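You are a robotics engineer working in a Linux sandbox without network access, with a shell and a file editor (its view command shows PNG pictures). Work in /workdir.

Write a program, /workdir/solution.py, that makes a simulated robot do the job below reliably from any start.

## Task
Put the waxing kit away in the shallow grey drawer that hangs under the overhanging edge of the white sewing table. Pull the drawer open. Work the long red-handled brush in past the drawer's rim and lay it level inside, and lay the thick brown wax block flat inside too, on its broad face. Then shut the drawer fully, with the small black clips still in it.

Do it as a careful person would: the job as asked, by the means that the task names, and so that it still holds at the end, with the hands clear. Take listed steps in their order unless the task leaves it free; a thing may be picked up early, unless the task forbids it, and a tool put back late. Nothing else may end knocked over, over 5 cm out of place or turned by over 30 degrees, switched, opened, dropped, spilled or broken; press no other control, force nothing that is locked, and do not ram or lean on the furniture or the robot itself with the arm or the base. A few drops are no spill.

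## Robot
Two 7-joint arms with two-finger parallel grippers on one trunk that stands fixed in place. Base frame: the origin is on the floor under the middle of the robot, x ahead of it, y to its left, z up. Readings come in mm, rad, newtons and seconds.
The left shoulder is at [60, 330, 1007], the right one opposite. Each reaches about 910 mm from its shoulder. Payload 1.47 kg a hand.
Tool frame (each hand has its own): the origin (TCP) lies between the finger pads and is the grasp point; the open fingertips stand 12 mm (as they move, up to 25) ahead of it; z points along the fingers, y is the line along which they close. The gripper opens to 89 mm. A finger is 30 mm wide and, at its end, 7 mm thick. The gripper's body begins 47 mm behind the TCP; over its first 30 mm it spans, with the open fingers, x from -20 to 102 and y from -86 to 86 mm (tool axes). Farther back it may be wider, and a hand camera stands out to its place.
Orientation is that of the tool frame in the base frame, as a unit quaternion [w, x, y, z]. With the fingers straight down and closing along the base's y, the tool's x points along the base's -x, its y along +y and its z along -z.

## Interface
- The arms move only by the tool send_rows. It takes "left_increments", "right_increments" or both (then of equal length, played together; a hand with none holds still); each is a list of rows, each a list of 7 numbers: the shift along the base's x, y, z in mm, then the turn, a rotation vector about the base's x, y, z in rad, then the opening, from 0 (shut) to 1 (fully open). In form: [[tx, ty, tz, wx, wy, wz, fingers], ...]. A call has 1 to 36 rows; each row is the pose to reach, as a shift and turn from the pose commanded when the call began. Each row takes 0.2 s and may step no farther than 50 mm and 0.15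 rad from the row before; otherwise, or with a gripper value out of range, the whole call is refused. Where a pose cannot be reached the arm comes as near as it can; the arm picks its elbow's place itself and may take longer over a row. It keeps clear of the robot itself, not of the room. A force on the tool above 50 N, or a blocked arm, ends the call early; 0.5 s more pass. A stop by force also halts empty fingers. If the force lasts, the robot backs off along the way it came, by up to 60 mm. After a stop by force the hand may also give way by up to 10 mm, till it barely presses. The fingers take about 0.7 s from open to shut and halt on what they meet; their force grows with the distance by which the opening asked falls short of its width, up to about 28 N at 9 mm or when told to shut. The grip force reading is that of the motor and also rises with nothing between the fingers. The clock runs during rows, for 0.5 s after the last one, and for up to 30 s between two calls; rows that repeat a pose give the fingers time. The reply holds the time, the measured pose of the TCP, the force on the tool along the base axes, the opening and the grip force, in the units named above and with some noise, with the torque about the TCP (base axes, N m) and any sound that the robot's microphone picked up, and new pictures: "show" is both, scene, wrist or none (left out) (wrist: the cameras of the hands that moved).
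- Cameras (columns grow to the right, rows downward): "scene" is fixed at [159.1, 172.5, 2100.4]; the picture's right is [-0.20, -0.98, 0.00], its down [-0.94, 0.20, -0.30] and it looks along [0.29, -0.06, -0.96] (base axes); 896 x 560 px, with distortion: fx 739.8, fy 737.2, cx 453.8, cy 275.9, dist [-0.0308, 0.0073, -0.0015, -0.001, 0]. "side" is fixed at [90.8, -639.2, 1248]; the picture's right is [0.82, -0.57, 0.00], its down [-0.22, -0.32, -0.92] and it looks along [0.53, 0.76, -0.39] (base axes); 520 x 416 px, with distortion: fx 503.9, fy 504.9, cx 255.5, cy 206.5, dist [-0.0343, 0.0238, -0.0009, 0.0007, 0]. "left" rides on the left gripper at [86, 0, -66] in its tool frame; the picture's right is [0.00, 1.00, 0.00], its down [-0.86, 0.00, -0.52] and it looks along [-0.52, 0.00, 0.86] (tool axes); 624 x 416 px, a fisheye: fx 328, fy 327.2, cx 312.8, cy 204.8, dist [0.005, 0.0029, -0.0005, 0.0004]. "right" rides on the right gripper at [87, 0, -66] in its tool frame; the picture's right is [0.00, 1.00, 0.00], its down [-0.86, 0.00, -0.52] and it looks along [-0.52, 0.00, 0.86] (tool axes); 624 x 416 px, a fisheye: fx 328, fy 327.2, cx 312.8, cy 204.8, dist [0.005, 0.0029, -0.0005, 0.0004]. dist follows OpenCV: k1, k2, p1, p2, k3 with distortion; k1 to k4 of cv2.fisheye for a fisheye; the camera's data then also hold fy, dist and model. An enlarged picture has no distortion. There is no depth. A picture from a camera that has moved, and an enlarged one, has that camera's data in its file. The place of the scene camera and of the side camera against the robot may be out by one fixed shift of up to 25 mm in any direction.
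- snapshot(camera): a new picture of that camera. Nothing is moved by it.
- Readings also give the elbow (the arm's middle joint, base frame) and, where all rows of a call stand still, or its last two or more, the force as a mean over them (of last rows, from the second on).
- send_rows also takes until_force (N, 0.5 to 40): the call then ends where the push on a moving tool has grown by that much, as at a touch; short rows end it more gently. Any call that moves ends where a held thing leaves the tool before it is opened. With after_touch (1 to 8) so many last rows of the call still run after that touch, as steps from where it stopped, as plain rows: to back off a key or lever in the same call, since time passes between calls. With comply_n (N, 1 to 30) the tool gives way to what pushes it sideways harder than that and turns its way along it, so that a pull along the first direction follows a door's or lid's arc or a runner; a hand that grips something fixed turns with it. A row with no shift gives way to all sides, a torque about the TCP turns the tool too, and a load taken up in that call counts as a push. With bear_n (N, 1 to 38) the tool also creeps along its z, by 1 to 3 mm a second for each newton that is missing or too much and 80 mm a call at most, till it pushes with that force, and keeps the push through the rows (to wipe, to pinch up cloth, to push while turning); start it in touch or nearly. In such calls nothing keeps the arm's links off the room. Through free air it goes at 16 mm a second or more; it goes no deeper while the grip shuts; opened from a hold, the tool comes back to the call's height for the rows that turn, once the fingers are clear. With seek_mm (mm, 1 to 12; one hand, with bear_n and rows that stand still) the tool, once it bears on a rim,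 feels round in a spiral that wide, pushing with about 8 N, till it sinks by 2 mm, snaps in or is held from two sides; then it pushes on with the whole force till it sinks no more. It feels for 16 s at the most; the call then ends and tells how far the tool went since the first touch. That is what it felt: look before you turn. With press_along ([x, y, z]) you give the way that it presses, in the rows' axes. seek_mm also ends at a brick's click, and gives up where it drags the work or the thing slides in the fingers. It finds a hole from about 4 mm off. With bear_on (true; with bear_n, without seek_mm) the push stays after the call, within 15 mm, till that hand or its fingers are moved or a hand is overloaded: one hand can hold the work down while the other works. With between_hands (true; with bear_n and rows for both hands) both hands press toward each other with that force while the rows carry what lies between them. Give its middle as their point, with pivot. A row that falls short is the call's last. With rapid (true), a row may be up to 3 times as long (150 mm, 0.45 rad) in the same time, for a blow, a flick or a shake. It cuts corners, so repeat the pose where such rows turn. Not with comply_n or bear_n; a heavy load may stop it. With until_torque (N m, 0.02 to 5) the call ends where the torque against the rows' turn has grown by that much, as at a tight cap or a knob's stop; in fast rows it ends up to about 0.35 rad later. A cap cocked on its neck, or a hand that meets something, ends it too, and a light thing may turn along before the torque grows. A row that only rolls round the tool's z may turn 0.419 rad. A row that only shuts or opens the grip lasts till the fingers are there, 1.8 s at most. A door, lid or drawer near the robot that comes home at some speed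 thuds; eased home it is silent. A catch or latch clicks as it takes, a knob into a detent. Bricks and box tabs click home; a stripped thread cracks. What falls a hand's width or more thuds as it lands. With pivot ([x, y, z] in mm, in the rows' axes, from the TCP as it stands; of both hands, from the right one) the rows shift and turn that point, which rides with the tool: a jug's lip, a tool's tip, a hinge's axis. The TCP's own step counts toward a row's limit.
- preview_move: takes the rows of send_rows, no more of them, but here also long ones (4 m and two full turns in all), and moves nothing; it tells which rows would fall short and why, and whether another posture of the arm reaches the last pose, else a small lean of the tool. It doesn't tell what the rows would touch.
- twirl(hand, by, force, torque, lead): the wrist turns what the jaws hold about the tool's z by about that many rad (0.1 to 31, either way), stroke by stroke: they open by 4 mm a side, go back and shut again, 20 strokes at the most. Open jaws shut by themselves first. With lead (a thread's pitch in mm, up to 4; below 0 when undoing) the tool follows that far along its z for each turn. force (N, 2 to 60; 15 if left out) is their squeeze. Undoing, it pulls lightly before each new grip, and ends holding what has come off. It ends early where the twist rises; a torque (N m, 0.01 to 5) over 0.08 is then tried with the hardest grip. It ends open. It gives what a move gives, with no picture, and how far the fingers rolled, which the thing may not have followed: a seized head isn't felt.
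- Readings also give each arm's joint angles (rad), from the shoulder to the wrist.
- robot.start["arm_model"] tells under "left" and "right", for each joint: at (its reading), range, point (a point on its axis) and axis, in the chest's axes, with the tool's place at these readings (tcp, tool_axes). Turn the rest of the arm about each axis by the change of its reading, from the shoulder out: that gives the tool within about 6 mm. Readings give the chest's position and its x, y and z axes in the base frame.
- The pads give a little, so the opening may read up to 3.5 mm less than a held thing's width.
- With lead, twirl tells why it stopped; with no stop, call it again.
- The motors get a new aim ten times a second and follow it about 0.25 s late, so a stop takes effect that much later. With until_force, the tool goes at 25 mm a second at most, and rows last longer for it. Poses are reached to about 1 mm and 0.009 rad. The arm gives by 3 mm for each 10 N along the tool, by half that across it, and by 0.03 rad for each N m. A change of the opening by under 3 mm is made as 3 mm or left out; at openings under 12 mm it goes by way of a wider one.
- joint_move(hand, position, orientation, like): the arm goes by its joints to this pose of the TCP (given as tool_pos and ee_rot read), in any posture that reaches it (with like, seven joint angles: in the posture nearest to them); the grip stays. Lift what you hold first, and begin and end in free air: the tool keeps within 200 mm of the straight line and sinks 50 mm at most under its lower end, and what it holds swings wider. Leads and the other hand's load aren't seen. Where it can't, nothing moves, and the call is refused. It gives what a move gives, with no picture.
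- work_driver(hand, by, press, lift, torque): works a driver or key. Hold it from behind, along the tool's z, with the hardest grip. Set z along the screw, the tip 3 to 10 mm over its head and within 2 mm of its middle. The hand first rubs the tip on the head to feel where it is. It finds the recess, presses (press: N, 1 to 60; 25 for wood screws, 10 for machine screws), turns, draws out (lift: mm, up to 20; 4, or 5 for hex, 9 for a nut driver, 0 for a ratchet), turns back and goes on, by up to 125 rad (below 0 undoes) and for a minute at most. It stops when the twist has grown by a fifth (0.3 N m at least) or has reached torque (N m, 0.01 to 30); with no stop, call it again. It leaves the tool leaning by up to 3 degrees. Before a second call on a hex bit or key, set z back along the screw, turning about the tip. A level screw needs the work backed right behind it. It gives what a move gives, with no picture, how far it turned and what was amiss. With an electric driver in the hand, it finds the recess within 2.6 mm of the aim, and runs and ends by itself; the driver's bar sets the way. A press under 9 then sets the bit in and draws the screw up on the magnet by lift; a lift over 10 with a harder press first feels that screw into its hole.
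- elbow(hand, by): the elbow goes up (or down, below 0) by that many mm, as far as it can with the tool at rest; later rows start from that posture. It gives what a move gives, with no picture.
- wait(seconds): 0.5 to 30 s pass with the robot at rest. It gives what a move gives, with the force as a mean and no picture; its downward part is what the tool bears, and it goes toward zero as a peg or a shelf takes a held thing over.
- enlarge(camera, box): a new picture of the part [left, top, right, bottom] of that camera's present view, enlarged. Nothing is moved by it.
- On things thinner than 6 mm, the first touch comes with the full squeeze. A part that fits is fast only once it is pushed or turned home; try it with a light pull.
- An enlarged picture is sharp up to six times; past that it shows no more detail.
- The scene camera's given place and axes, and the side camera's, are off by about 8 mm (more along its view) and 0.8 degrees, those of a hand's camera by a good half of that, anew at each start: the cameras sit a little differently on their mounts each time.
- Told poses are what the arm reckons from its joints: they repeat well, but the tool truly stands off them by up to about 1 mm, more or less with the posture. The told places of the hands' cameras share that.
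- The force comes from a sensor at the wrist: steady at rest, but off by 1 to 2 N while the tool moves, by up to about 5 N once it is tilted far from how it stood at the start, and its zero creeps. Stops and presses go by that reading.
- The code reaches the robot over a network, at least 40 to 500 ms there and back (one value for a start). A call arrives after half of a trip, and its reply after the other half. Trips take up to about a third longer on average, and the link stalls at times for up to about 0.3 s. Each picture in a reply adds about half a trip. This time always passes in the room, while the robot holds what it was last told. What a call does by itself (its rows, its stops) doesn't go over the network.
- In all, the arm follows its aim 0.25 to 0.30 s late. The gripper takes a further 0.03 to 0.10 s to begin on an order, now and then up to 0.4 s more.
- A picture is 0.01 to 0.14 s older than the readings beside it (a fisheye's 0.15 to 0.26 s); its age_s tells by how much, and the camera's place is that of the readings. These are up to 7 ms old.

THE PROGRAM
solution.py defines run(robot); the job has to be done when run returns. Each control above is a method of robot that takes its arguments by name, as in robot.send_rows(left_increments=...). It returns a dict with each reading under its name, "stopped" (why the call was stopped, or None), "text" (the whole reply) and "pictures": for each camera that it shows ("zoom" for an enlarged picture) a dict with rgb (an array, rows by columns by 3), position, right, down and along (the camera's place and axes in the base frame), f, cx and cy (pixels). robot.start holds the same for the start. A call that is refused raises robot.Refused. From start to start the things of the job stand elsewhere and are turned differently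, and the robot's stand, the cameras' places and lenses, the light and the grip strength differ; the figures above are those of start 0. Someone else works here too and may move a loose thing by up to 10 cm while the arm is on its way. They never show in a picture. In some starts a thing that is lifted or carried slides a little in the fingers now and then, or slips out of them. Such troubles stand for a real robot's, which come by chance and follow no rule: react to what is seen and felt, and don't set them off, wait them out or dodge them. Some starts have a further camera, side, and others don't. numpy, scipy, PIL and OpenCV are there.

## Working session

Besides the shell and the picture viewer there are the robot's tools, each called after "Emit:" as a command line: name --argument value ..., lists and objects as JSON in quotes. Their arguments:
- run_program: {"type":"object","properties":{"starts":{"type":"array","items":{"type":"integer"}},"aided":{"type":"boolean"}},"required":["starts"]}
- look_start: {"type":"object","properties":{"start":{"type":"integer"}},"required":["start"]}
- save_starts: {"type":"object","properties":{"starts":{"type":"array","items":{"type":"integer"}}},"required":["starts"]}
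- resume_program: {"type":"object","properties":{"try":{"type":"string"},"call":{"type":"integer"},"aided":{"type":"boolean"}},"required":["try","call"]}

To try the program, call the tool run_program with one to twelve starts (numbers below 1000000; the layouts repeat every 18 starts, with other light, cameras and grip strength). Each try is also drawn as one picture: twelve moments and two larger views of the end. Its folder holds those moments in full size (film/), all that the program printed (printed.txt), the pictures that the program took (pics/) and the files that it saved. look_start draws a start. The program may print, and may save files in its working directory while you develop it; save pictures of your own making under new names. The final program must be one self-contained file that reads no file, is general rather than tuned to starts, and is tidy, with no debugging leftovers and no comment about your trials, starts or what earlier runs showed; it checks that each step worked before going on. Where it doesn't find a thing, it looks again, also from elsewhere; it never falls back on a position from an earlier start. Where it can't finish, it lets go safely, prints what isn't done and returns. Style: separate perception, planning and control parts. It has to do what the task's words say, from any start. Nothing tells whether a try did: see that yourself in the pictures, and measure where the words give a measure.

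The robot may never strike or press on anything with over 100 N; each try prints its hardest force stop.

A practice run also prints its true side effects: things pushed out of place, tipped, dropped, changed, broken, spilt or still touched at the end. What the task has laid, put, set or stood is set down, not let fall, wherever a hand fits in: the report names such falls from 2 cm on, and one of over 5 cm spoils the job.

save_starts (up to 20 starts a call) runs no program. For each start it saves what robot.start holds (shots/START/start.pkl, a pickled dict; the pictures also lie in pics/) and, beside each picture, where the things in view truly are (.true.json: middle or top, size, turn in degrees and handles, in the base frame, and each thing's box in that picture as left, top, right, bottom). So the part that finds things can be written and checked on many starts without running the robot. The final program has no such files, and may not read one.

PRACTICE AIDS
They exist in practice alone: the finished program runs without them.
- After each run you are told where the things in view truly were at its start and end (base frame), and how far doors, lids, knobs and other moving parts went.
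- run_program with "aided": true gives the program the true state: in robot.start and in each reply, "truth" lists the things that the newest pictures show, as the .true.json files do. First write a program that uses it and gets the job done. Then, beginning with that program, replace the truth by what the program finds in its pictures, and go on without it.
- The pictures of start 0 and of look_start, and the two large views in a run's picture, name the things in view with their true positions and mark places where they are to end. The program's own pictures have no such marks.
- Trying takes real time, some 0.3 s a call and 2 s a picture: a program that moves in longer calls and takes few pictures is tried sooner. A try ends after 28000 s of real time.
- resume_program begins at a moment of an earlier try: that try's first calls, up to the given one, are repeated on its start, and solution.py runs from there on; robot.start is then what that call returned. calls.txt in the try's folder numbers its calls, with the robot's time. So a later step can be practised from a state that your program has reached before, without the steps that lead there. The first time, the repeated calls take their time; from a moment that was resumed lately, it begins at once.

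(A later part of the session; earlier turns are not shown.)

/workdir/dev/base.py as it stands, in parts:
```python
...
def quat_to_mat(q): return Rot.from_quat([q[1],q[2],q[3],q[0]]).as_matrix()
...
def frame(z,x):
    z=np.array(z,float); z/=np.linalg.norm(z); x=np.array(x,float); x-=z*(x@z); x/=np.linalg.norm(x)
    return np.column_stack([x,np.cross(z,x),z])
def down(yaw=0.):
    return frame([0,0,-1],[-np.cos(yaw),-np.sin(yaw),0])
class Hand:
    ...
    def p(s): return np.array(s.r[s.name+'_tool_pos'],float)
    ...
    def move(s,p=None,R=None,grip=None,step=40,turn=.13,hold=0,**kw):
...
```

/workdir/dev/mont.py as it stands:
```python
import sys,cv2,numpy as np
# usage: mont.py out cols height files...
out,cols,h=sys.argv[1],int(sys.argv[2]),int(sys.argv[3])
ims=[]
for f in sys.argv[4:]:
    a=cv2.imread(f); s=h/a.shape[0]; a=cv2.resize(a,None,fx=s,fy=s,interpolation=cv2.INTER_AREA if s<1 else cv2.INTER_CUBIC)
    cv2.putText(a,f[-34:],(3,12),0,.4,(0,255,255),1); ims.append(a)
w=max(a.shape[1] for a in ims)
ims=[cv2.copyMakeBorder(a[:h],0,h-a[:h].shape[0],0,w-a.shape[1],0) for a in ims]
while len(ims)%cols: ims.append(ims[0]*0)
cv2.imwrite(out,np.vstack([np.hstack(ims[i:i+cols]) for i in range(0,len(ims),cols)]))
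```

View /workdir/pics/a.png

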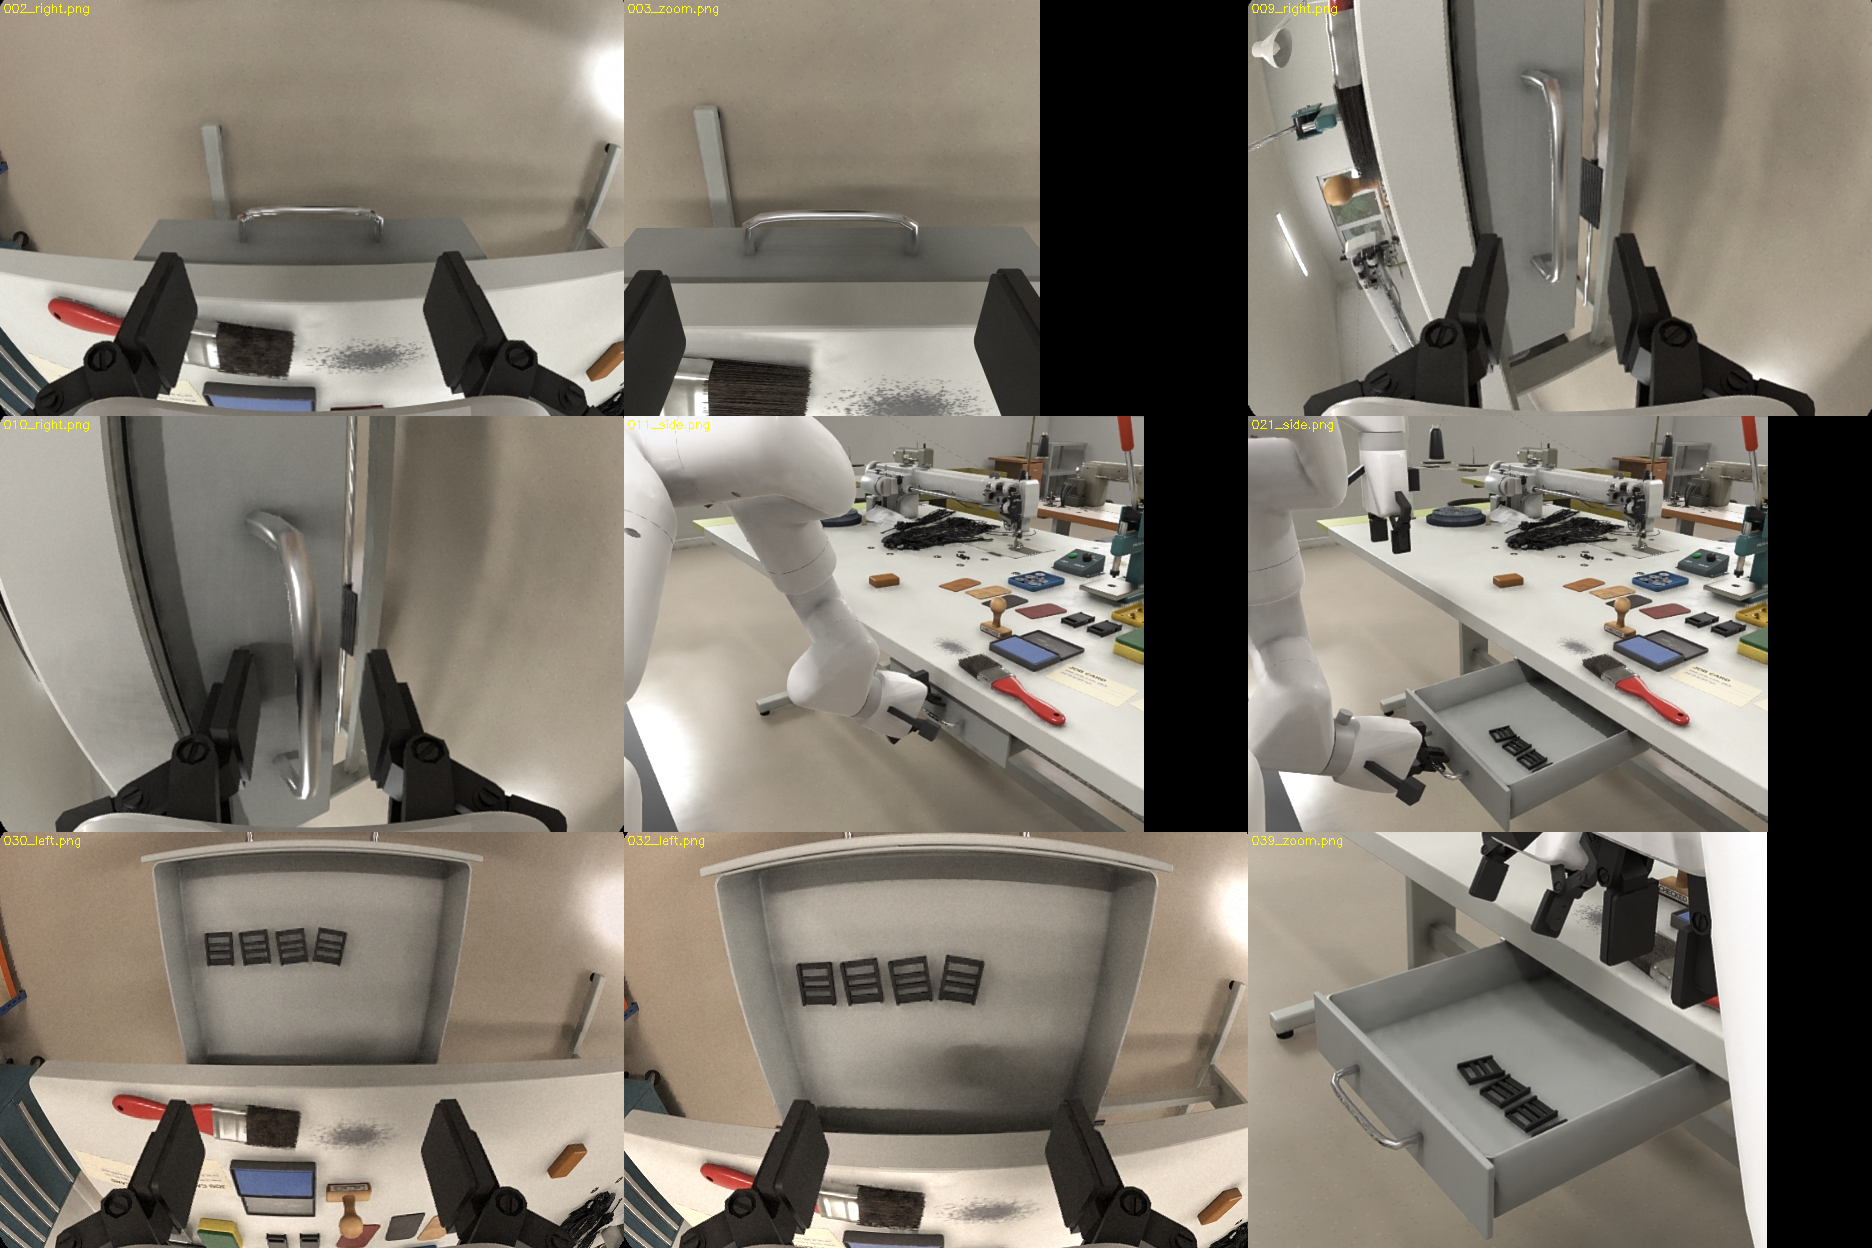

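```bash
cd /workdir; cat dev/base.py > solution.py; cat >> solution.py <<'E'
def run(robot):
    T={t['name']:t for t in robot.start['truth']}
    h=np.array(T['sewing table drawer']['handles'][0])
    b=np.array(T['paint brush']['centre']); by=np.radians(T['paint brush']['yaw'])
    L,Rr=Hand(robot,'left'),Hand(robot,'right')
    L.move([400,400,1050],down())
    def look(p,R):
        Rr.move(p,R); r=robot.snapshot(camera='right')
    def tilt(yaw,a,c=0): return down(yaw)@Rot.from_euler('yx',[a,c]).as_matrix()
    look([h[0]-100,h[1],900],down())
    look([h[0]-100,h[1]-150,960],down())
    look([h[0]+50,h[1]-100,980],down(-.5))
    look([h[0]+100,h[1]-100,1000],tilt(.5,.3))
    look([h[0]+0,h[1]-200,950],tilt(0,-.3,.3))
    look([h[0]+100,h[1]-200,950],tilt(1.5,0,0))
    look([b[0],b[1]-50,930],tilt(1.57,.5,0))
    robot.enlarge(camera='right',box=[112,8,512,408])
    look([b[0],b[1],900],tilt(1.57,0,0))
    look([h[0]+150,h[1]-150,980],tilt(2.5,0,0))
    look([h[0]+50,h[1]-100,980],down(.5))
    look([h[0]+100,h[1]-100,980],down(-1.5))
    look([h[0]-100,h[1],900],down())
    robot.enlarge(camera='right',box=[20,216,220,416])
    robot.enlarge(camera='right',box=[404,216,604,416])
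    look([h[0]-100,h[1],760],down())
    look([h[0]-100,h[1]-100,740],tilt(0,-.6))
    a=np.radians(40); z=np.array([np.cos(a),0,-np.sin(a)])
    G=frame(z,[0,-1,0])
    Rr.move(h-100*z,G,grip=.35)
    Rr.move(h-10*z,G,until_force=8,show='both')
    robot.enlarge(camera='scene',box=[420,150,620,350])
    Rr.move(grip=0)
    Rr.move(Rr.p+[-236,0,0],step=10,comply_n=5)
    robot.snapshot(camera='scene')
    Rr.move(grip=.35)
    Rr.move(Rr.p-40*z)
    Rr.move([h[0]-200,h[1],900],down(1.57),grip=1)
    look([h[0]-120,h[1],900],down(1.57))
    look([h[0]-200,h[1]-100,850],down(1.0))
    look([h[0]-200,h[1],950],down(0))
    look([h[0]-280,h[1],850],down(0))
    look([h[0]-200,h[1]+50,850],down(-1.0))
    look([h[0]-120,h[1],900],down(-1.57))
    robot.snapshot(camera='scene')
E
```

```text
(no output)
```

Emit:
run_program --starts '[3]' --aided true

```text
start 3: the program ran to its end; ended at 67 s after 54 calls; force stops 0; side effects: none; picture: runs/003_start3/film.png
truly, at the start (base frame, mm): sewing table drawer middle [760.0, -50.0, 727.0], slid to 0.0 (shut 0.0, open 240.0); paint brush middle [667.0, -316.0, 828.0], turned -83.0 degrees; leather wax block middle [683.0, 156.0, 831.0], turned 59.0 degrees; rubber stamp middle [820.0, 0.0, 859.0], turned -90.0 degrees; draw cord job card middle [802.0, -233.0, 820.0], turned -84.0 degrees; ink pad middle [825.0, -100.0, 828.0], turned -90.0 degrees
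truly, at the end (base frame, mm): sewing table drawer middle [528.0, -50.0, 727.0], slid to 231.7 (shut 0.0, open 240.0); paint brush middle [667.0, -316.0, 828.0], turned -83.0 degrees; sewing table drawer floor top [533.0, -50.0, 711.0], turned -90.0 degrees; leather wax block middle [683.0, 156.0, 831.0], turned 59.0 degrees; ladder lock middle [523.0, -30.0, 715.0], turned -100.0 degrees; ladder lock middle [523.0, -72.0, 715.0], turned -83.0 degrees; ladder lock middle [523.0, -114.0, 715.0], turned -85.0 degrees; ladder lock middle [523.0, -156.0, 715.0], turned -91.0 degrees; ink pad middle [825.0, -100.0, 828.0], turned -90.0 degrees; rubber stamp middle [820.0, 0.0, 859.0], turned -90.0 degrees; draw cord job card middle [802.0, -233.0, 820.0], turned -84.0 degrees
truly, parts that move: sewing table drawer slides from 0 (shut) to 240 (open) mm: 0 at the start, 0 to 231.7 on the way, 231.7 at the end; right buckle barb slides from 0 (shut) to 4 (open) mm: -0 at the start, -0 to -0 on the way, -0 at the end
50.3, 900.4] F [0.1, 0.1, 0.2] T [-0.02, 0.0, 0.01] w 88.7 0.2 q [-0.515, 1.435, 1.827, 1.813, -1.377, 1.789, -1.808] stop None []
move right t 32.5 [504.6, -49.7, 760.0] F [0.2, 0.1, 0.2] T [-0.02, 0.03, 0.0] w 88.7 0.1 q [-0.555, 1.62, 1.6, 1.901, -1.599, 1.614, -1.792] stop None []
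move right t 34.7 [505.7, -150.3, 739.9] F [0.0, 0.1, 0.0] T [-0.02, 0.0, 0.0] w 88.7 0.0 q [-1.019, 1.517, 1.361, 2.485, -2.316, 1.374, -1.557] stop None []
move right t 38.3 [528.5, -49.5, 804.4] F [0.1, 0.1, 0.0] T [-0.02, 0.02, -0.01] w 31.6 0.1 q [-0.585, 1.091, 1.344, 2.347, -2.262, 1.328, -2.716] stop None []
move right t 42.6 [597.0, -50.1, 746.2] F [0.1, 0.3, 0.2] T [-0.04, 0.04, -0.02] w 31.6 0.1 q [-0.478, 1.218, 1.162, 2.103, -2.403, 1.21, -2.758] stop None []
move right t 44.3 [597.4, -50.5, 746.8] F [2.3, 1.3, 0.9] T [0.37, -0.02, -0.29] w 8.1 27.5 q [-0.485, 1.222, 1.164, 2.103, -2.405, 1.206, -2.745] stop None []
move right t 49.8 [365.8, -50.6, 746.6] F [7.8, 1.6, 1.8] T [0.07, -0.06, -0.13] w 8.1 27.8 q [-0.337, 1.011, 1.26, 2.656, -2.21, 1.571, -2.243] stop None []
move right t 51.6 [365.6, -50.7, 746.6] F [0.1, 0.0, 0.1] T [-0.01, 0.03, 0.01] w 31.6 0.1 q [-0.335, 1.007, 1.26, 2.656, -2.208, 1.569, -2.241] stop None []
move right t 52.6 [330.4, -50.7, 771.9] F [0.4, 0.4, 0.0] T [-0.05, 0.04, -0.04] w 31.6 0.1 q [-0.353, 0.99, 1.401, 2.728, -2.08, 1.627, -2.227] stop None []
move right t 54.8 [394.8, -49.8, 882.8] F [-0.1, 0.0, 0.5] T [0.0, 0.0, 0.0] w 88.7 0.0 q [-0.538, 1.759, 1.991, 2.25, -1.578, 2.026, -3.063] stop None []
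move right t 55.7 [395.8, -49.7, 882.8] F [0.2, 0.2, 0.2] T [-0.03, 0.04, 0.0] w 88.7 0.1 q [-0.55, 1.723, 1.974, 2.246, -1.56, 1.995, -3.061] stop None []
move right t 57.7 [404.1, -150.1, 849.4] F [0.1, 0.2, 0.2] T [-0.04, 0.01, 0.01] w 88.7 0.1 q [-0.937, 1.716, 1.876, 2.374, -1.449, 1.881, -2.709] stop None []
move right t 60.2 [405.9, -49.6, 950.8] F [-0.1, 0.6, 0.1] T [-0.09, 0.0, 0.01] w 88.7 0.0 q [-0.572, 1.415, 1.991, 2.042, -1.227, 1.864, -1.581] stop None []
move right t 62.1 [325.0, -50.9, 849.6] F [0.1, 0.2, 0.2] T [-0.03, 0.02, 0.01] w 88.7 0.1 q [-0.66, 1.545, 1.827, 2.388, -1.365, 1.728, -1.396] stop None []
move right t 64.7 [404.6, 0.2, 849.2] F [0.0, 0.4, 0.1] T [-0.05, 0.01, 0.01] w 88.7 0.1 q [-0.482, 1.449, 1.738, 2.066, -1.388, 1.658, -0.536] stop None []
move right t 66.7 [485.2, -50.0, 901.2] F [0.0, 0.1, 0.2] T [-0.03, 0.01, 0.0] w 88.7 0.1 q [-0.567, 1.358, 1.791, 1.887, -1.297, 1.703, -0.209] stop None []
```

```bash
cd /workdir/runs/003_start3; cut -c1-220 printed.txt | head -14 | sed 's/F \[.*w /w /'; cd pics; python3 /workdir/dev/mont.py /workdir/pics/a.png 5 250 $(ls *right.png | tail -n +2) ; python3 /workdir/dev/mont.py /workdir/pics/b.png 2 624 *zoom.png
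```

```text
move left t 2.3 [399.8, 399.4, 1050.3] w 88.7 0.1 q [0.527, -0.555, -0.564, 2.224, -0.286, 1.407, -3.061] stop None []
move right t 4.5 [505.0, -50.3, 899.4] w 88.7 0.2 q [1.4, 0.401, -0.937, 1.909, 0.379, 1.021, -2.845] stop None []
move right t 6.5 [504.7, -199.4, 960.6] w 88.7 0.0 q [1.47, -0.031, -1.175, 2.075, -0.03, 1.079, -2.834] stop None []
move right t 8.4 [655.7, -149.7, 979.5] w 88.7 0.0 q [0.885, 0.737, -0.958, 1.236, 0.581, 1.452, -2.644] stop None []
move right t 10.6 [678.0, -150.1, 989.2] w 88.7 0.0 q [0.391, 1.082, -0.684, 0.342, 0.602, 1.929, -2.936] stop None []
move right t 12.8 [604.6, -250.9, 950.7] w 88.7 0.0 q [0.962, 0.182, -0.742, 2.021, -0.333, 0.778, -2.73] stop None []
move right t 16.5 [654.3, -249.9, 949.1] w 88.7 0.1 q [-0.794, 1.374, 1.855, 1.649, -1.567, 1.772, -3.061] stop None []
move right t 18.5 [655.4, -250.8, 949.9] w 88.7 0.0 q [-0.794, 1.372, 1.855, 1.642, -1.567, 1.772, -3.065] stop None []
move right t 20.0 [655.3, -250.6, 949.8] w 88.7 0.0 q [-0.794, 1.372, 1.855, 1.642, -1.567, 1.772, -3.065] stop None []
move right t 21.1 [655.3, -250.6, 949.8] w 88.7 0.1 q [-0.794, 1.372, 1.855, 1.642, -1.567, 1.772, -3.065] stop None []
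move right t 22.7 [654.8, -150.3, 979.4] w 88.7 0.1 q [-0.405, 1.295, 1.833, 1.18, -1.4, 1.915, -2.796] stop None []
move right t 26.9 [704.8, -149.4, 980.2] w 88.7 0.0 q [-0.175, 1.229, 1.665, 0.771, -1.395, 1.878, -1.0] stop None []
move right t 30.3 [504.9, -50.3, 900.4] w 88.7 0.2 q [-0.515, 1.435, 1.827, 1.813, -1.377, 1.789, -1.808] stop None []
move right t 32.5 [504.6, -49.7, 760.0] w 88.7 0.1 q [-0.555, 1.62, 1.6, 1.901, -1.599, 1.614, -1.792] stop None []
```

View /workdir/pics/a.png

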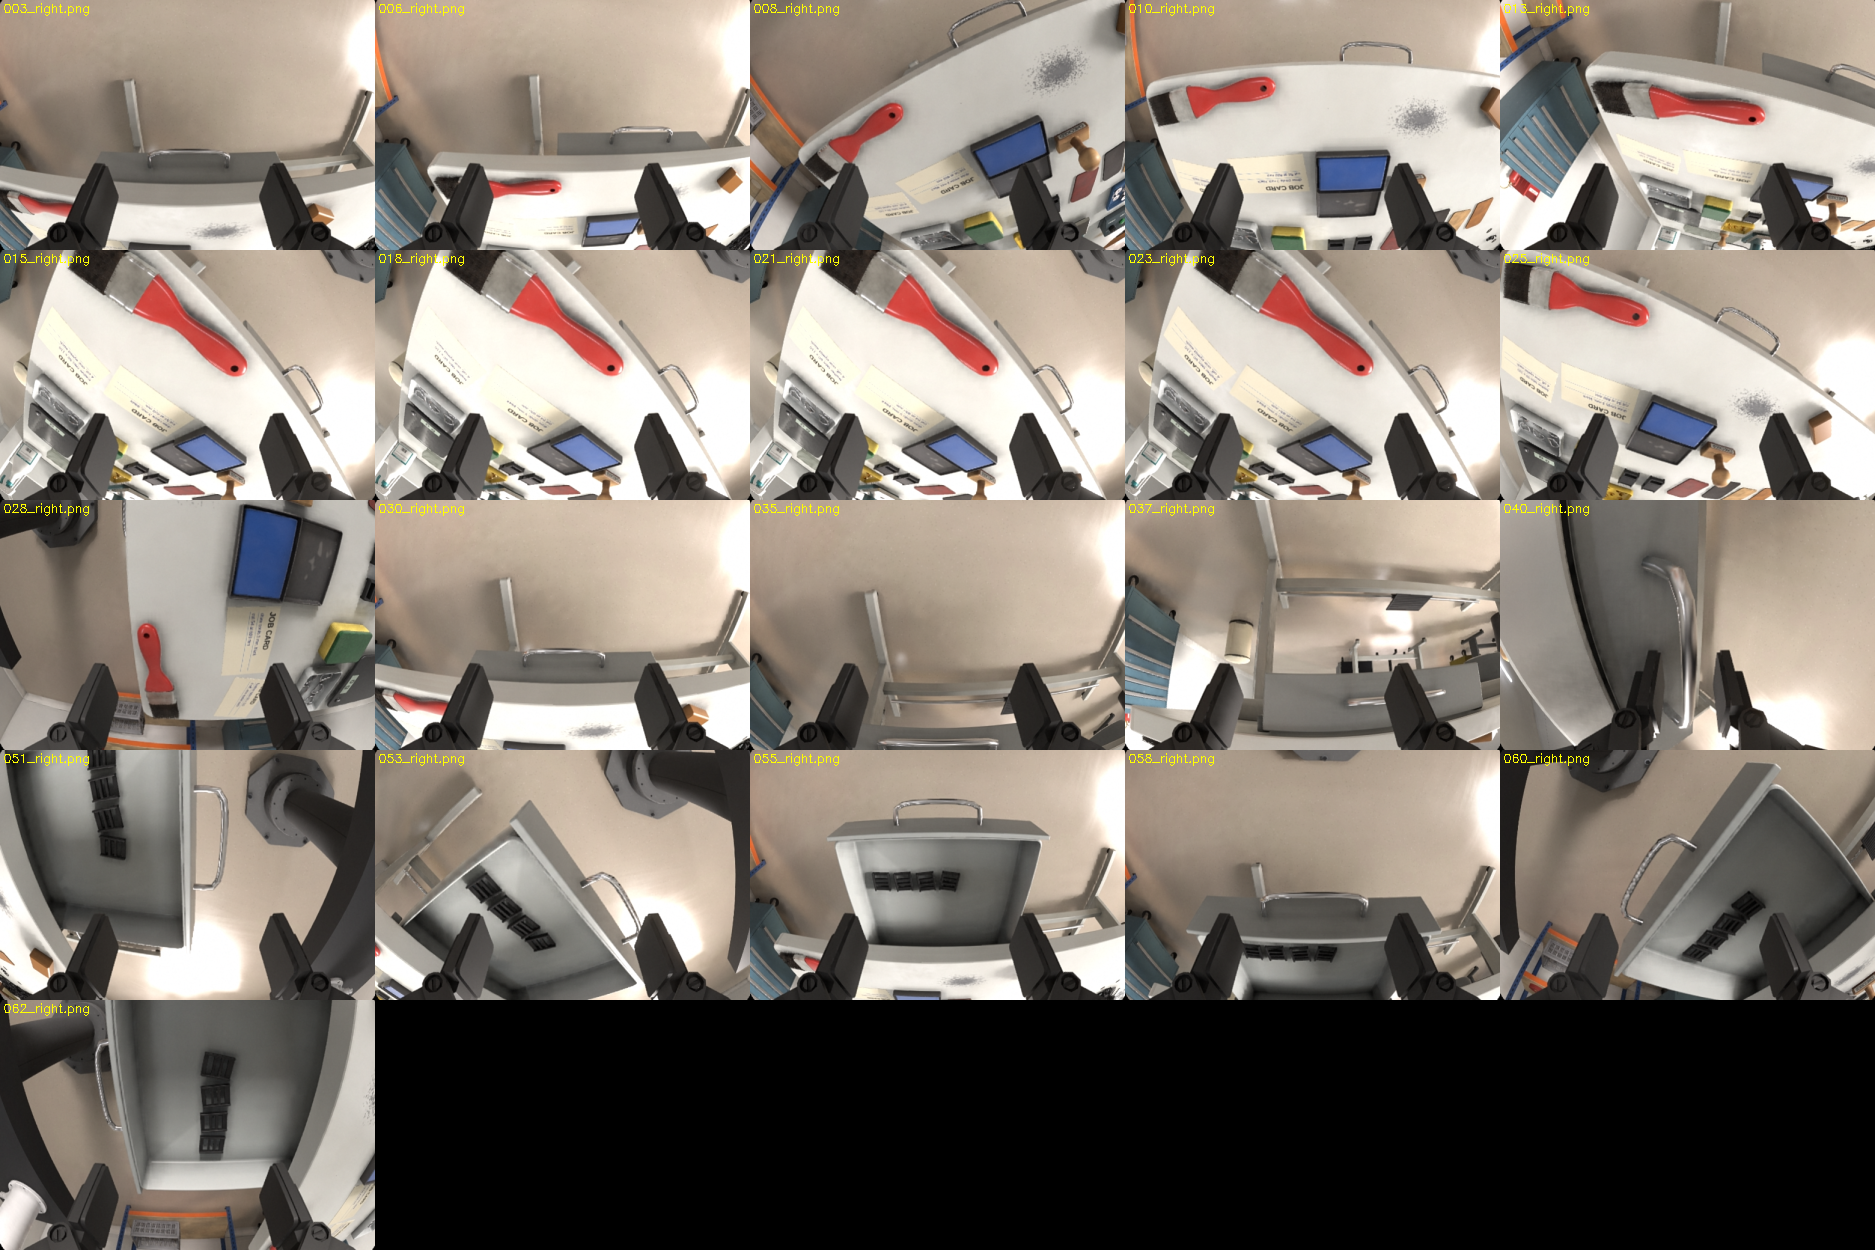

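View /workdir/pics/b.png

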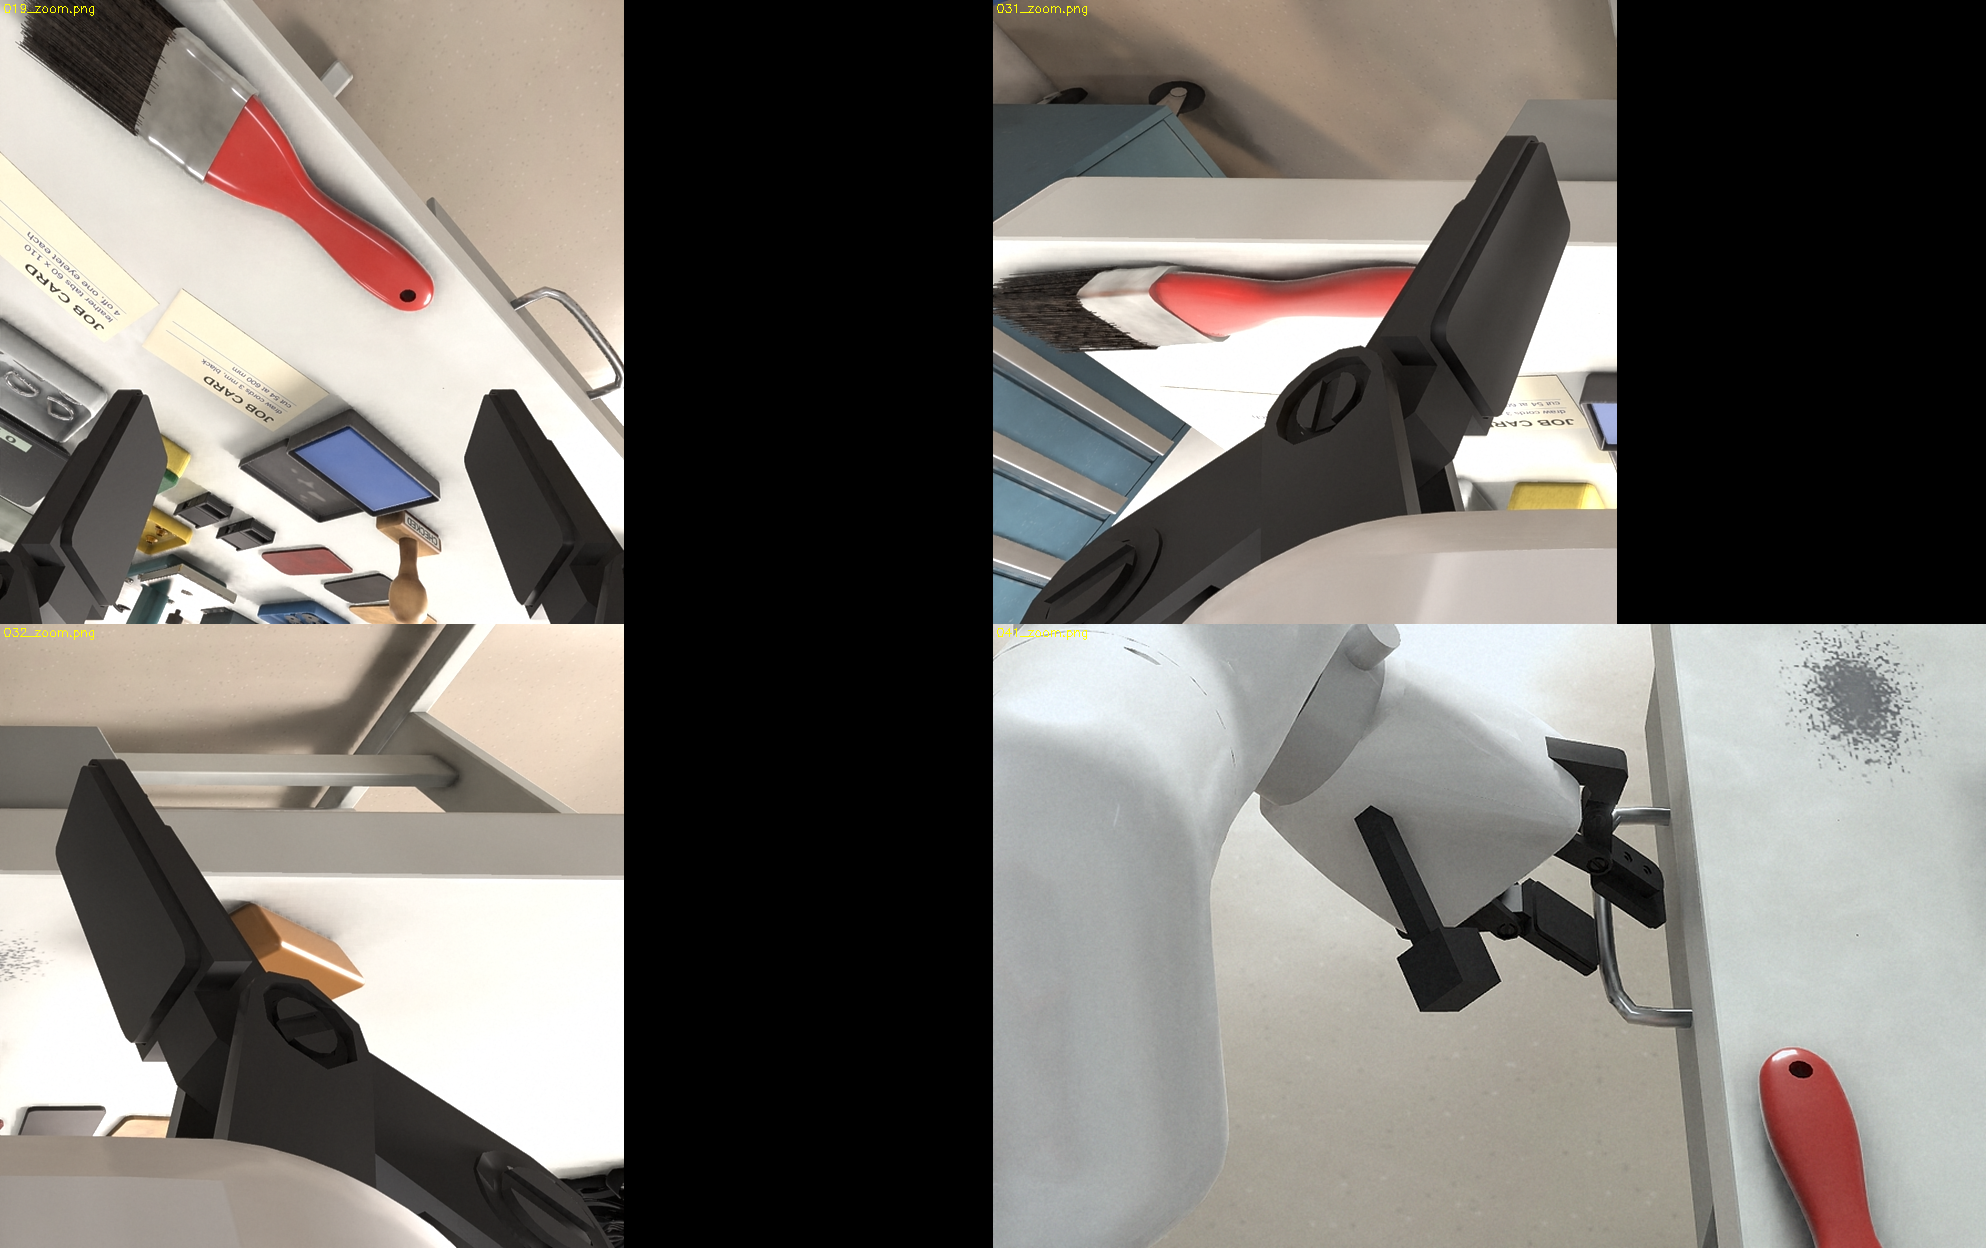

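```bash
cd /workdir; cat > dev/cam.py <<'E'
import numpy as np, cv2, json, glob, pickle
from scipy.spatial.transform import Rotation as Rot
def load(f):
    d=json.load(open(f.replace('.png','.json'))); d['rgb']=cv2.imread(f)[...,::-1].copy(); return d
class Cam:
    def __init__(s,d,corr=np.zeros(6)):
        s.d=d; s.rgb=d['rgb']
        R=Rot.from_matrix(np.column_stack([d['right'],d['down'],d['along']])).as_matrix()
        s.p=np.array(d['position'])+R@corr[:3]; s.R=R@Rot.from_rotvec(corr[3:]).as_matrix()
        s.f=np.array([d['f'],d.get('fy',d['f'])]); s.c=np.array([d['cx'],d['cy']]); s.k=d.get('dist'); s.model=d.get('model')
    def proj(s,P):
        q=(np.asarray(P,float)-s.p)@s.R
        if s.model=='fisheye':
            r=np.hypot(q[...,0],q[...,1])+1e-9; t=np.arctan2(r,q[...,2]); k=s.k
            td=t*(1+k[0]*t**2+k[1]*t**4+k[2]*t**6+k[3]*t**8); u=q[...,:2]*(td/r)[...,None]
        else:
            u=q[...,:2]/np.maximum(q[...,2:],1)
            if s.k is not None:
                k=s.k;x,y=u[...,0],u[...,1];r2=np.minimum(x*x+y*y,2);g=1+k[0]*r2+k[1]*r2**2+k[4]*r2**3
                u=np.stack([x*g+2*k[2]*x*y+k[3]*(r2+2*x*x),y*g+k[2]*(r2+2*y*y)+2*k[3]*x*y],-1)
        return u*s.f+s.c
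    def ray(s,px):
        px=np.asarray(px,float).reshape(-1,1,2); K=np.array([[s.f[0],0,s.c[0]],[0,s.f[1],s.c[1]],[0,0,1]])
        if s.model=='fisheye': u=cv2.fisheye.undistortPoints(px,K,np.array(s.k,float))
        else: u=cv2.undistortPoints(px,K,None if s.k is None else np.array(s.k,float))
        v=np.c_[u[:,0],np.ones(len(u))]@s.R.T; return v/np.linalg.norm(v,axis=1,keepdims=True)
    def hit(s,px,z,ax=2):
        v=s.ray(px); return s.p+v*((z-s.p[ax])/v[:,ax])[:,None]
    def warp(s,P):
        u=s.proj(P).astype(np.float32); return cv2.remap(s.rgb,u[...,0],u[...,1],cv2.INTER_CUBIC)
    def top(s,x0,x1,y0,y1,z,res=1):
        X,Y=np.meshgrid(np.arange(x0,x1,res),np.arange(y0,y1,res),indexing='ij')
        return s.warp(np.stack([X,Y,X*0+z],-1))
def truth(i):
    T={}
    for f in glob.glob(f'/workdir/shots/{i}/pics/*.true.json'):
        for t in json.load(open(f))['things']: T[t['name']]=t
    return T
def start(i): return pickle.load(open(f'/workdir/shots/{i}/start.pkl','rb'))
E
cat > dev/ba.py <<'E'
import sys; sys.path.insert(0,'dev')
from cam import *
from base import quat_to_mat
from scipy.optimize import least_squares
np.set_printoptions(precision=3,suppress=True,linewidth=160)
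for i in range(0,18,3):
    s=start(i)
    for h in('left','right'):
        d=s['pictures'][h]; R=quat_to_mat(s[h+'_ee_rot']); print(i,h,R.T@(d['position']-s[h+'_tool_pos']),R.T@d['along'],d['f'],d['fy'],d['cx'],d['cy'],d['dist'])
fs=[f'runs/003_start3/pics/{n:03d}_right.png' for n in (0,6,8,10,13,15,25,28)]
ds=[load(f) for f in fs]; sift=cv2.SIFT_create(contrastThreshold=.02); F=[]
for d in ds:
    c=Cam(d); im=c.top(620,1050,-450,250,820,.7)
    kp,de=sift.detectAndCompute(cv2.cvtColor(im,cv2.COLOR_RGB2GRAY),None)
    P=np.array([[620+k.pt[1]*.7,-450+k.pt[0]*.7,820] for k in kp]); F.append((P,c.proj(P),de))
M=[]
for i in range(len(ds)):
    for j in range(i):
        m=[a for a,b in cv2.BFMatcher().knnMatch(F[i][2],F[j][2],k=2) if a.distance<.75*b.distance and np.linalg.norm(F[i][0][a.queryIdx]-F[j][0][a.trainIdx])<20]
        if m: M.append((i,j,F[i][1][[a.queryIdx for a in m]],F[j][1][[a.trainIdx for a in m]]))
print(sum(len(m[2]) for m in M))
for free in (0,1):
    def res(x):
        C=[Cam(d,x[:6]) for d in ds]
        return np.concatenate([(C[j].proj(C[i].hit(a,820+free*x[6]))-b).ravel() for i,j,a,b in M])
    r=least_squares(res,np.zeros(7),loss='cauchy',f_scale=.5,x_scale=[1,1,1,.005,.005,.005,1]); print(r.x[:3],np.degrees(r.x[3:6]),r.x[6],np.median(abs(r.fun)))
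    if not free: np.save('dev/corr3.npy',r.x[:6])
E
python3 dev/ba.py
```

```text
0 left [ 85.101   0.073 -66.3  ] [-0.517  0.     0.856] 328.0 327.2 312.8 204.8 [ 0.005  0.003 -0.001  0.   ]
0 right [ 87.1   -0.13 -64.9 ] [-0.518  0.001  0.856] 328.0 327.2 312.8 204.8 [ 0.005  0.003 -0.001  0.   ]
3 left [ 87.4  -0.9 -66.3] [-0.517  0.001  0.856] 328.0 327.2 312.8 204.8 [ 0.005  0.003 -0.001  0.   ]
3 right [ 86.1   0.1 -65.2] [-0.517  0.001  0.856] 328.0 327.2 312.8 204.8 [ 0.005  0.003 -0.001  0.   ]
6 left [ 86.3   1.2 -66.3] [-0.517  0.001  0.856] 328.0 327.2 312.8 204.8 [ 0.005  0.003 -0.001  0.   ]
6 right [ 86.331  -0.4   -65.227] [-0.518  0.001  0.855] 328.0 327.2 312.8 204.8 [ 0.005  0.003 -0.001  0.   ]
9 left [ 84.071  -0.462 -65.067] [-0.515 -0.001  0.857] 328.0 327.2 312.8 204.8 [ 0.005  0.003 -0.001  0.   ]
9 right [ 87.     -0.143 -65.3  ] [-0.516 -0.002  0.856] 328.0 327.2 312.8 204.8 [ 0.005  0.003 -0.001  0.   ]
12 left [ 86.032   1.332 -66.026] [-0.517 -0.     0.856] 328.0 327.2 312.8 204.8 [ 0.005  0.003 -0.001  0.   ]
12 right [ 86.5   -0.17 -65.2 ] [-0.517 -0.001  0.856] 328.0 327.2 312.8 204.8 [ 0.005  0.003 -0.001  0.   ]
15 left [ 86.196  -0.98  -66.304] [-0.519 -0.002  0.855] 328.0 327.2 312.8 204.8 [ 0.005  0.003 -0.001  0.   ]
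15 right [ 86.4   0.3 -65.2] [-0.519 -0.002  0.855] 328.0 327.2 312.8 204.8 [ 0.005  0.003 -0.001  0.   ]
1550
[ 0.117 -0.949  4.944] [-0.605  0.033  0.422] 0.0 1.5590780883703133
[ 0.228 -2.344  3.313] [-0.393 -0.04   0.103] -3.5863472751438317 1.5610631597294002
```

```bash
cd /workdir; cat >> dev/ba.py <<'E'
def res2(x,split=False):
    C=[Cam(d,x[:6]) for d in ds]; out=[]
    for i,j,a,b in M:
        u,v=C[i].ray(a),C[j].ray(b); n=np.cross(C[j].p-C[i].p,u); n/=np.linalg.norm(n,axis=1,keepdims=True)
        out.append(328*np.sum(n*v,1))
    return out if split else np.concatenate(out)
r=least_squares(res2,np.zeros(6),loss='cauchy',f_scale=.5,x_scale=[1,1,1,.005,.005,.005]); print(r.x[:3],np.degrees(r.x[3:6]),np.median(abs(r.fun)))
C=[Cam(d,r.x) for d in ds]
for (i,j,a,b),e in zip(M,res2(r.x,True)):
    u,v=C[i].ray(a),C[j].ray(b); z=[]
    for p,q in zip(u,v):
        t=np.linalg.lstsq(np.c_[p,-q],C[j].p-C[i].p,rcond=None)[0]; z.append((C[i].p+t[0]*p)[2])
    print(i,j,len(e),np.median(e).round(2),np.median(abs(e)).round(2),np.percentile(z,[15,30,50]))
E
python3 dev/ba.py | tail -30
```

```text
[ 0.228 -2.344  3.313] [-0.393 -0.04   0.103] -3.5863472751438317 1.5610631597294002
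[-1.976  0.366  7.169] [-0.793  0.144  0.071] 0.7942319578645103
1 0 44 0.27 0.43 [803.883 813.045 814.532]
2 0 32 -0.44 0.65 [821.279 822.915 823.78 ]
2 1 23 -0.26 0.27 [819.741 820.273 820.8  ]
3 0 26 -1.06 1.48 [819.327 821.479 823.726]
3 1 21 0.1 0.57 [816.621 820.364 821.249]
3 2 266 -0.09 0.19 [812.779 813.452 814.582]
4 0 54 -0.27 0.34 [814.454 817.466 818.541]
4 1 59 -0.15 0.2 [816.155 818.803 819.695]
4 2 58 -0.43 0.46 [819.205 819.447 819.946]
4 3 42 -0.26 1.36 [820.111 820.429 820.923]
5 0 19 0.35 0.36 [822.896 824.633 826.194]
5 1 23 1.43 1.43 [822.091 822.903 823.461]
5 2 40 0.19 0.44 [822.305 823.215 823.726]
5 3 45 0.65 0.89 [823.473 824.124 824.499]
5 4 42 2.27 2.27 [822.945 823.913 824.67 ]
6 0 30 2.83 2.83 [809.689 821.971 826.23 ]
6 1 19 4.3 4.3 [816.    818.188 818.714]
6 2 159 -0.13 0.33 [837.205 837.996 838.759]
6 3 168 -5.24 5.28 [840.828 841.75  842.834]
6 4 69 4.81 5.03 [809.999 812.354 817.815]
6 5 69 1.51 1.74 [810.651 812.355 814.416]
7 0 7 0.37 0.91 [822.557 823.431 828.709]
7 1 18 0.31 0.54 [821.44  821.641 821.789]
7 2 49 0.59 0.69 [824.01  824.243 824.969]
7 3 63 0.68 0.93 [822.461 823.054 823.659]
7 4 15 0.72 0.72 [820.363 820.6   820.962]
7 5 37 1.39 1.57 [822.875 823.047 823.254]
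7 6 53 -1.69 1.69 [829.713 829.981 830.352]
```

```bash
cd /workdir; cat > dev/t.py <<'E'
import sys,re; sys.path.insert(0,'dev')
from cam import *
np.set_printoptions(precision=2,suppress=True,linewidth=160)
P=np.array([eval(re.search(r'\[.*?\]',l).group()) for l in open('runs/003_start3/printed.txt') if l.startswith('move right')])
for f in sorted(glob.glob('runs/003_start3/pics/*right.png'))[1:]:
    c=Cam(load(f)); q=(P-c.p)@c.R; e=q-[0,40.3,100.5]; print(f[-13:-10],q[np.argmin(np.linalg.norm(e,axis=1))],end='; ')
E
python3 dev/t.py; sed -i 's/(0,6,8,10,13,15,25,28)/(0,6,8,13,21,28)/' dev/ba.py;  python3 dev/ba.py | tail -19
```

```text
003 [ -0.48  39.74 100.73]; 006 [  0.23  39.81 100.07]; 008 [  0.07  40.49 100.28]; 010 [ 0.48 39.8  99.79]; 013 [ -0.84  40.56 100.59]; 015 [ -0.65  39.98 100.12]; 018 [ -0.21  39.87 100.46]; 021 [ -0.29  39.93 100.51]; 023 [ -0.28  39.93 100.51]; 025 [ -2.23  40.45 101.16]; 028 [ -0.3   40.36 100.71]; 030 [ -0.61  40.13 100.7 ]; 035 [ -0.78  40.21 100.46]; 037 [ -0.37  40.88 100.59]; 040 [ -0.59  39.48 100.44]; 051 [  0.4   40.33 100.32]; 053 [  0.37  39.97 100.66]; 055 [ -0.16  39.97 100.33]; 058 [ -0.94  40.37 100.82]; 060 [ -0.87  40.18 100.88]; 062 [ -0.25  40.68 100.3 ]; 521
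[-1.557 -1.45   5.735] [-0.716  0.268  0.451] 0.0 0.6600598188510958
[-0.306 -4.381  7.262] [-0.679  0.196  0.403] -5.6927891862399775 0.5278720808726689
[-0.441 -3.234  6.741] [-0.665  0.188  0.367] 0.35487620852673096
1 0 44 0.3 0.49 [802.882 812.631 814.137]
2 0 32 -0.07 0.26 [815.551 815.884 817.982]
2 1 23 0.4 0.48 [813.892 814.453 814.979]
3 0 54 -0.05 0.15 [812.301 814.747 815.688]
3 1 59 -0.25 0.29 [812.562 815.367 816.703]
3 2 58 0.09 0.25 [813.606 814.089 814.651]
4 0 20 0.12 0.24 [815.716 816.23  816.879]
4 1 26 0.53 0.57 [816.631 816.936 817.323]
4 2 46 0.04 0.24 [814.753 816.023 816.63 ]
4 3 36 1.03 1.16 [816.106 816.862 817.535]
5 0 7 0.04 1.23 [815.31  815.95  819.817]
5 1 18 0.21 0.43 [815.229 815.42  815.581]
5 2 49 -0.36 0.59 [815.286 815.813 816.702]
5 3 15 0.06 0.23 [814.179 814.768 815.126]
5 4 34 -0.35 0.46 [815.613 816.212 816.707]
```

Emit:
save_starts --starts '[18,19,20,21,22,23,24,25,26,27,28,29,30,31,32,33,34,35]'

```text
shots/18: start.pkl, pics/000_scene.true.json, pics/000_right.true.json, pics/000_left.true.json, pics/000_side.true.json
shots/19: start.pkl, pics/000_scene.true.json, pics/000_right.true.json, pics/000_left.true.json, pics/000_side.true.json
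shots/20: start.pkl, pics/000_scene.true.json, pics/000_right.true.json, pics/000_left.true.json, pics/000_side.true.json
shots/21: start.pkl, pics/000_scene.true.json, pics/000_right.true.json, pics/000_left.true.json, pics/000_side.true.json
shots/22: start.pkl, pics/000_scene.true.json, pics/000_right.true.json, pics/000_left.true.json, pics/000_side.true.json
shots/23: start.pkl, pics/000_scene.true.json, pics/000_right.true.json, pics/000_left.true.json, pics/000_side.true.json
shots/24: start.pkl, pics/000_scene.true.json, pics/000_right.true.json, pics/000_left.true.json, pics/000_side.true.json
shots/25: start.pkl, pics/000_scene.true.json, pics/000_right.true.json, pics/000_left.true.json, pics/000_side.true.json
shots/26: start.pkl, pics/000_scene.true.json, pics/000_right.true.json, pics/000_left.true.json, pics/000_side.true.json
shots/27: start.pkl, pics/000_scene.true.json, pics/000_right.true.json, pics/000_left.true.json, pics/000_side.true.json
shots/28: start.pkl, pics/000_scene.true.json, pics/000_right.true.json, pics/000_left.true.json, pics/000_side.true.json
shots/29: start.pkl, pics/000_scene.true.json, pics/000_right.true.json, pics/000_left.true.json, pics/000_side.true.json
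shots/30: start.pkl, pics/000_scene.true.json, pics/000_right.true.json, pics/000_left.true.json, pics/000_side.true.json
shots/31: start.pkl, pics/000_scene.true.json, pics/000_right.true.json, pics/000_left.true.json, pics/000_side.true.json
shots/32: start.pkl, pics/000_scene.true.json, pics/000_right.true.json, pics/000_left.true.json, pics/000_side.true.json
shots/33: start.pkl, pics/000_scene.true.json, pics/000_right.true.json, pics/000_left.true.json, pics/000_side.true.json
shots/34: start.pkl, pics/000_scene.true.json, pics/000_right.true.json, pics/000_left.true.json, pics/000_side.true.json
shots/35: start.pkl, pics/000_scene.true.json, pics/000_right.true.json, pics/000_left.true.json, pics/000_side.true.json
```

Emit:
save_starts --starts '[36,37,38,39,40,41,42,43,44,45,46,47,48,49,50,51,52,53]'

```text
shots/36: start.pkl, pics/000_scene.true.json, pics/000_right.true.json, pics/000_left.true.json, pics/000_side.true.json
shots/37: start.pkl, pics/000_scene.true.json, pics/000_right.true.json, pics/000_left.true.json, pics/000_side.true.json
shots/38: start.pkl, pics/000_scene.true.json, pics/000_right.true.json, pics/000_left.true.json, pics/000_side.true.json
shots/39: start.pkl, pics/000_scene.true.json, pics/000_right.true.json, pics/000_left.true.json, pics/000_side.true.json
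shots/40: start.pkl, pics/000_scene.true.json, pics/000_right.true.json, pics/000_left.true.json, pics/000_side.true.json
shots/41: start.pkl, pics/000_scene.true.json, pics/000_right.true.json, pics/000_left.true.json, pics/000_side.true.json
shots/42: start.pkl, pics/000_scene.true.json, pics/000_right.true.json, pics/000_left.true.json, pics/000_side.true.json
shots/43: start.pkl, pics/000_scene.true.json, pics/000_right.true.json, pics/000_left.true.json, pics/000_side.true.json
shots/44: start.pkl, pics/000_scene.true.json, pics/000_right.true.json, pics/000_left.true.json, pics/000_side.true.json
shots/45: start.pkl, pics/000_scene.true.json, pics/000_right.true.json, pics/000_left.true.json, pics/000_side.true.json
shots/46: start.pkl, pics/000_scene.true.json, pics/000_right.true.json, pics/000_left.true.json, pics/000_side.true.json
shots/47: start.pkl, pics/000_scene.true.json, pics/000_right.true.json, pics/000_left.true.json, pics/000_side.true.json
shots/48: start.pkl, pics/000_scene.true.json, pics/000_right.true.json, pics/000_left.true.json, pics/000_side.true.json
shots/49: start.pkl, pics/000_scene.true.json, pics/000_right.true.json, pics/000_left.true.json, pics/000_side.true.json
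shots/50: start.pkl, pics/000_scene.true.json, pics/000_right.true.json, pics/000_left.true.json, pics/000_side.true.json
shots/51: start.pkl, pics/000_scene.true.json, pics/000_right.true.json, pics/000_left.true.json, pics/000_side.true.json
shots/52: start.pkl, pics/000_scene.true.json, pics/000_right.true.json, pics/000_left.true.json, pics/000_side.true.json
shots/53: start.pkl, pics/000_scene.true.json, pics/000_right.true.json, pics/000_left.true.json, pics/000_side.true.json
```

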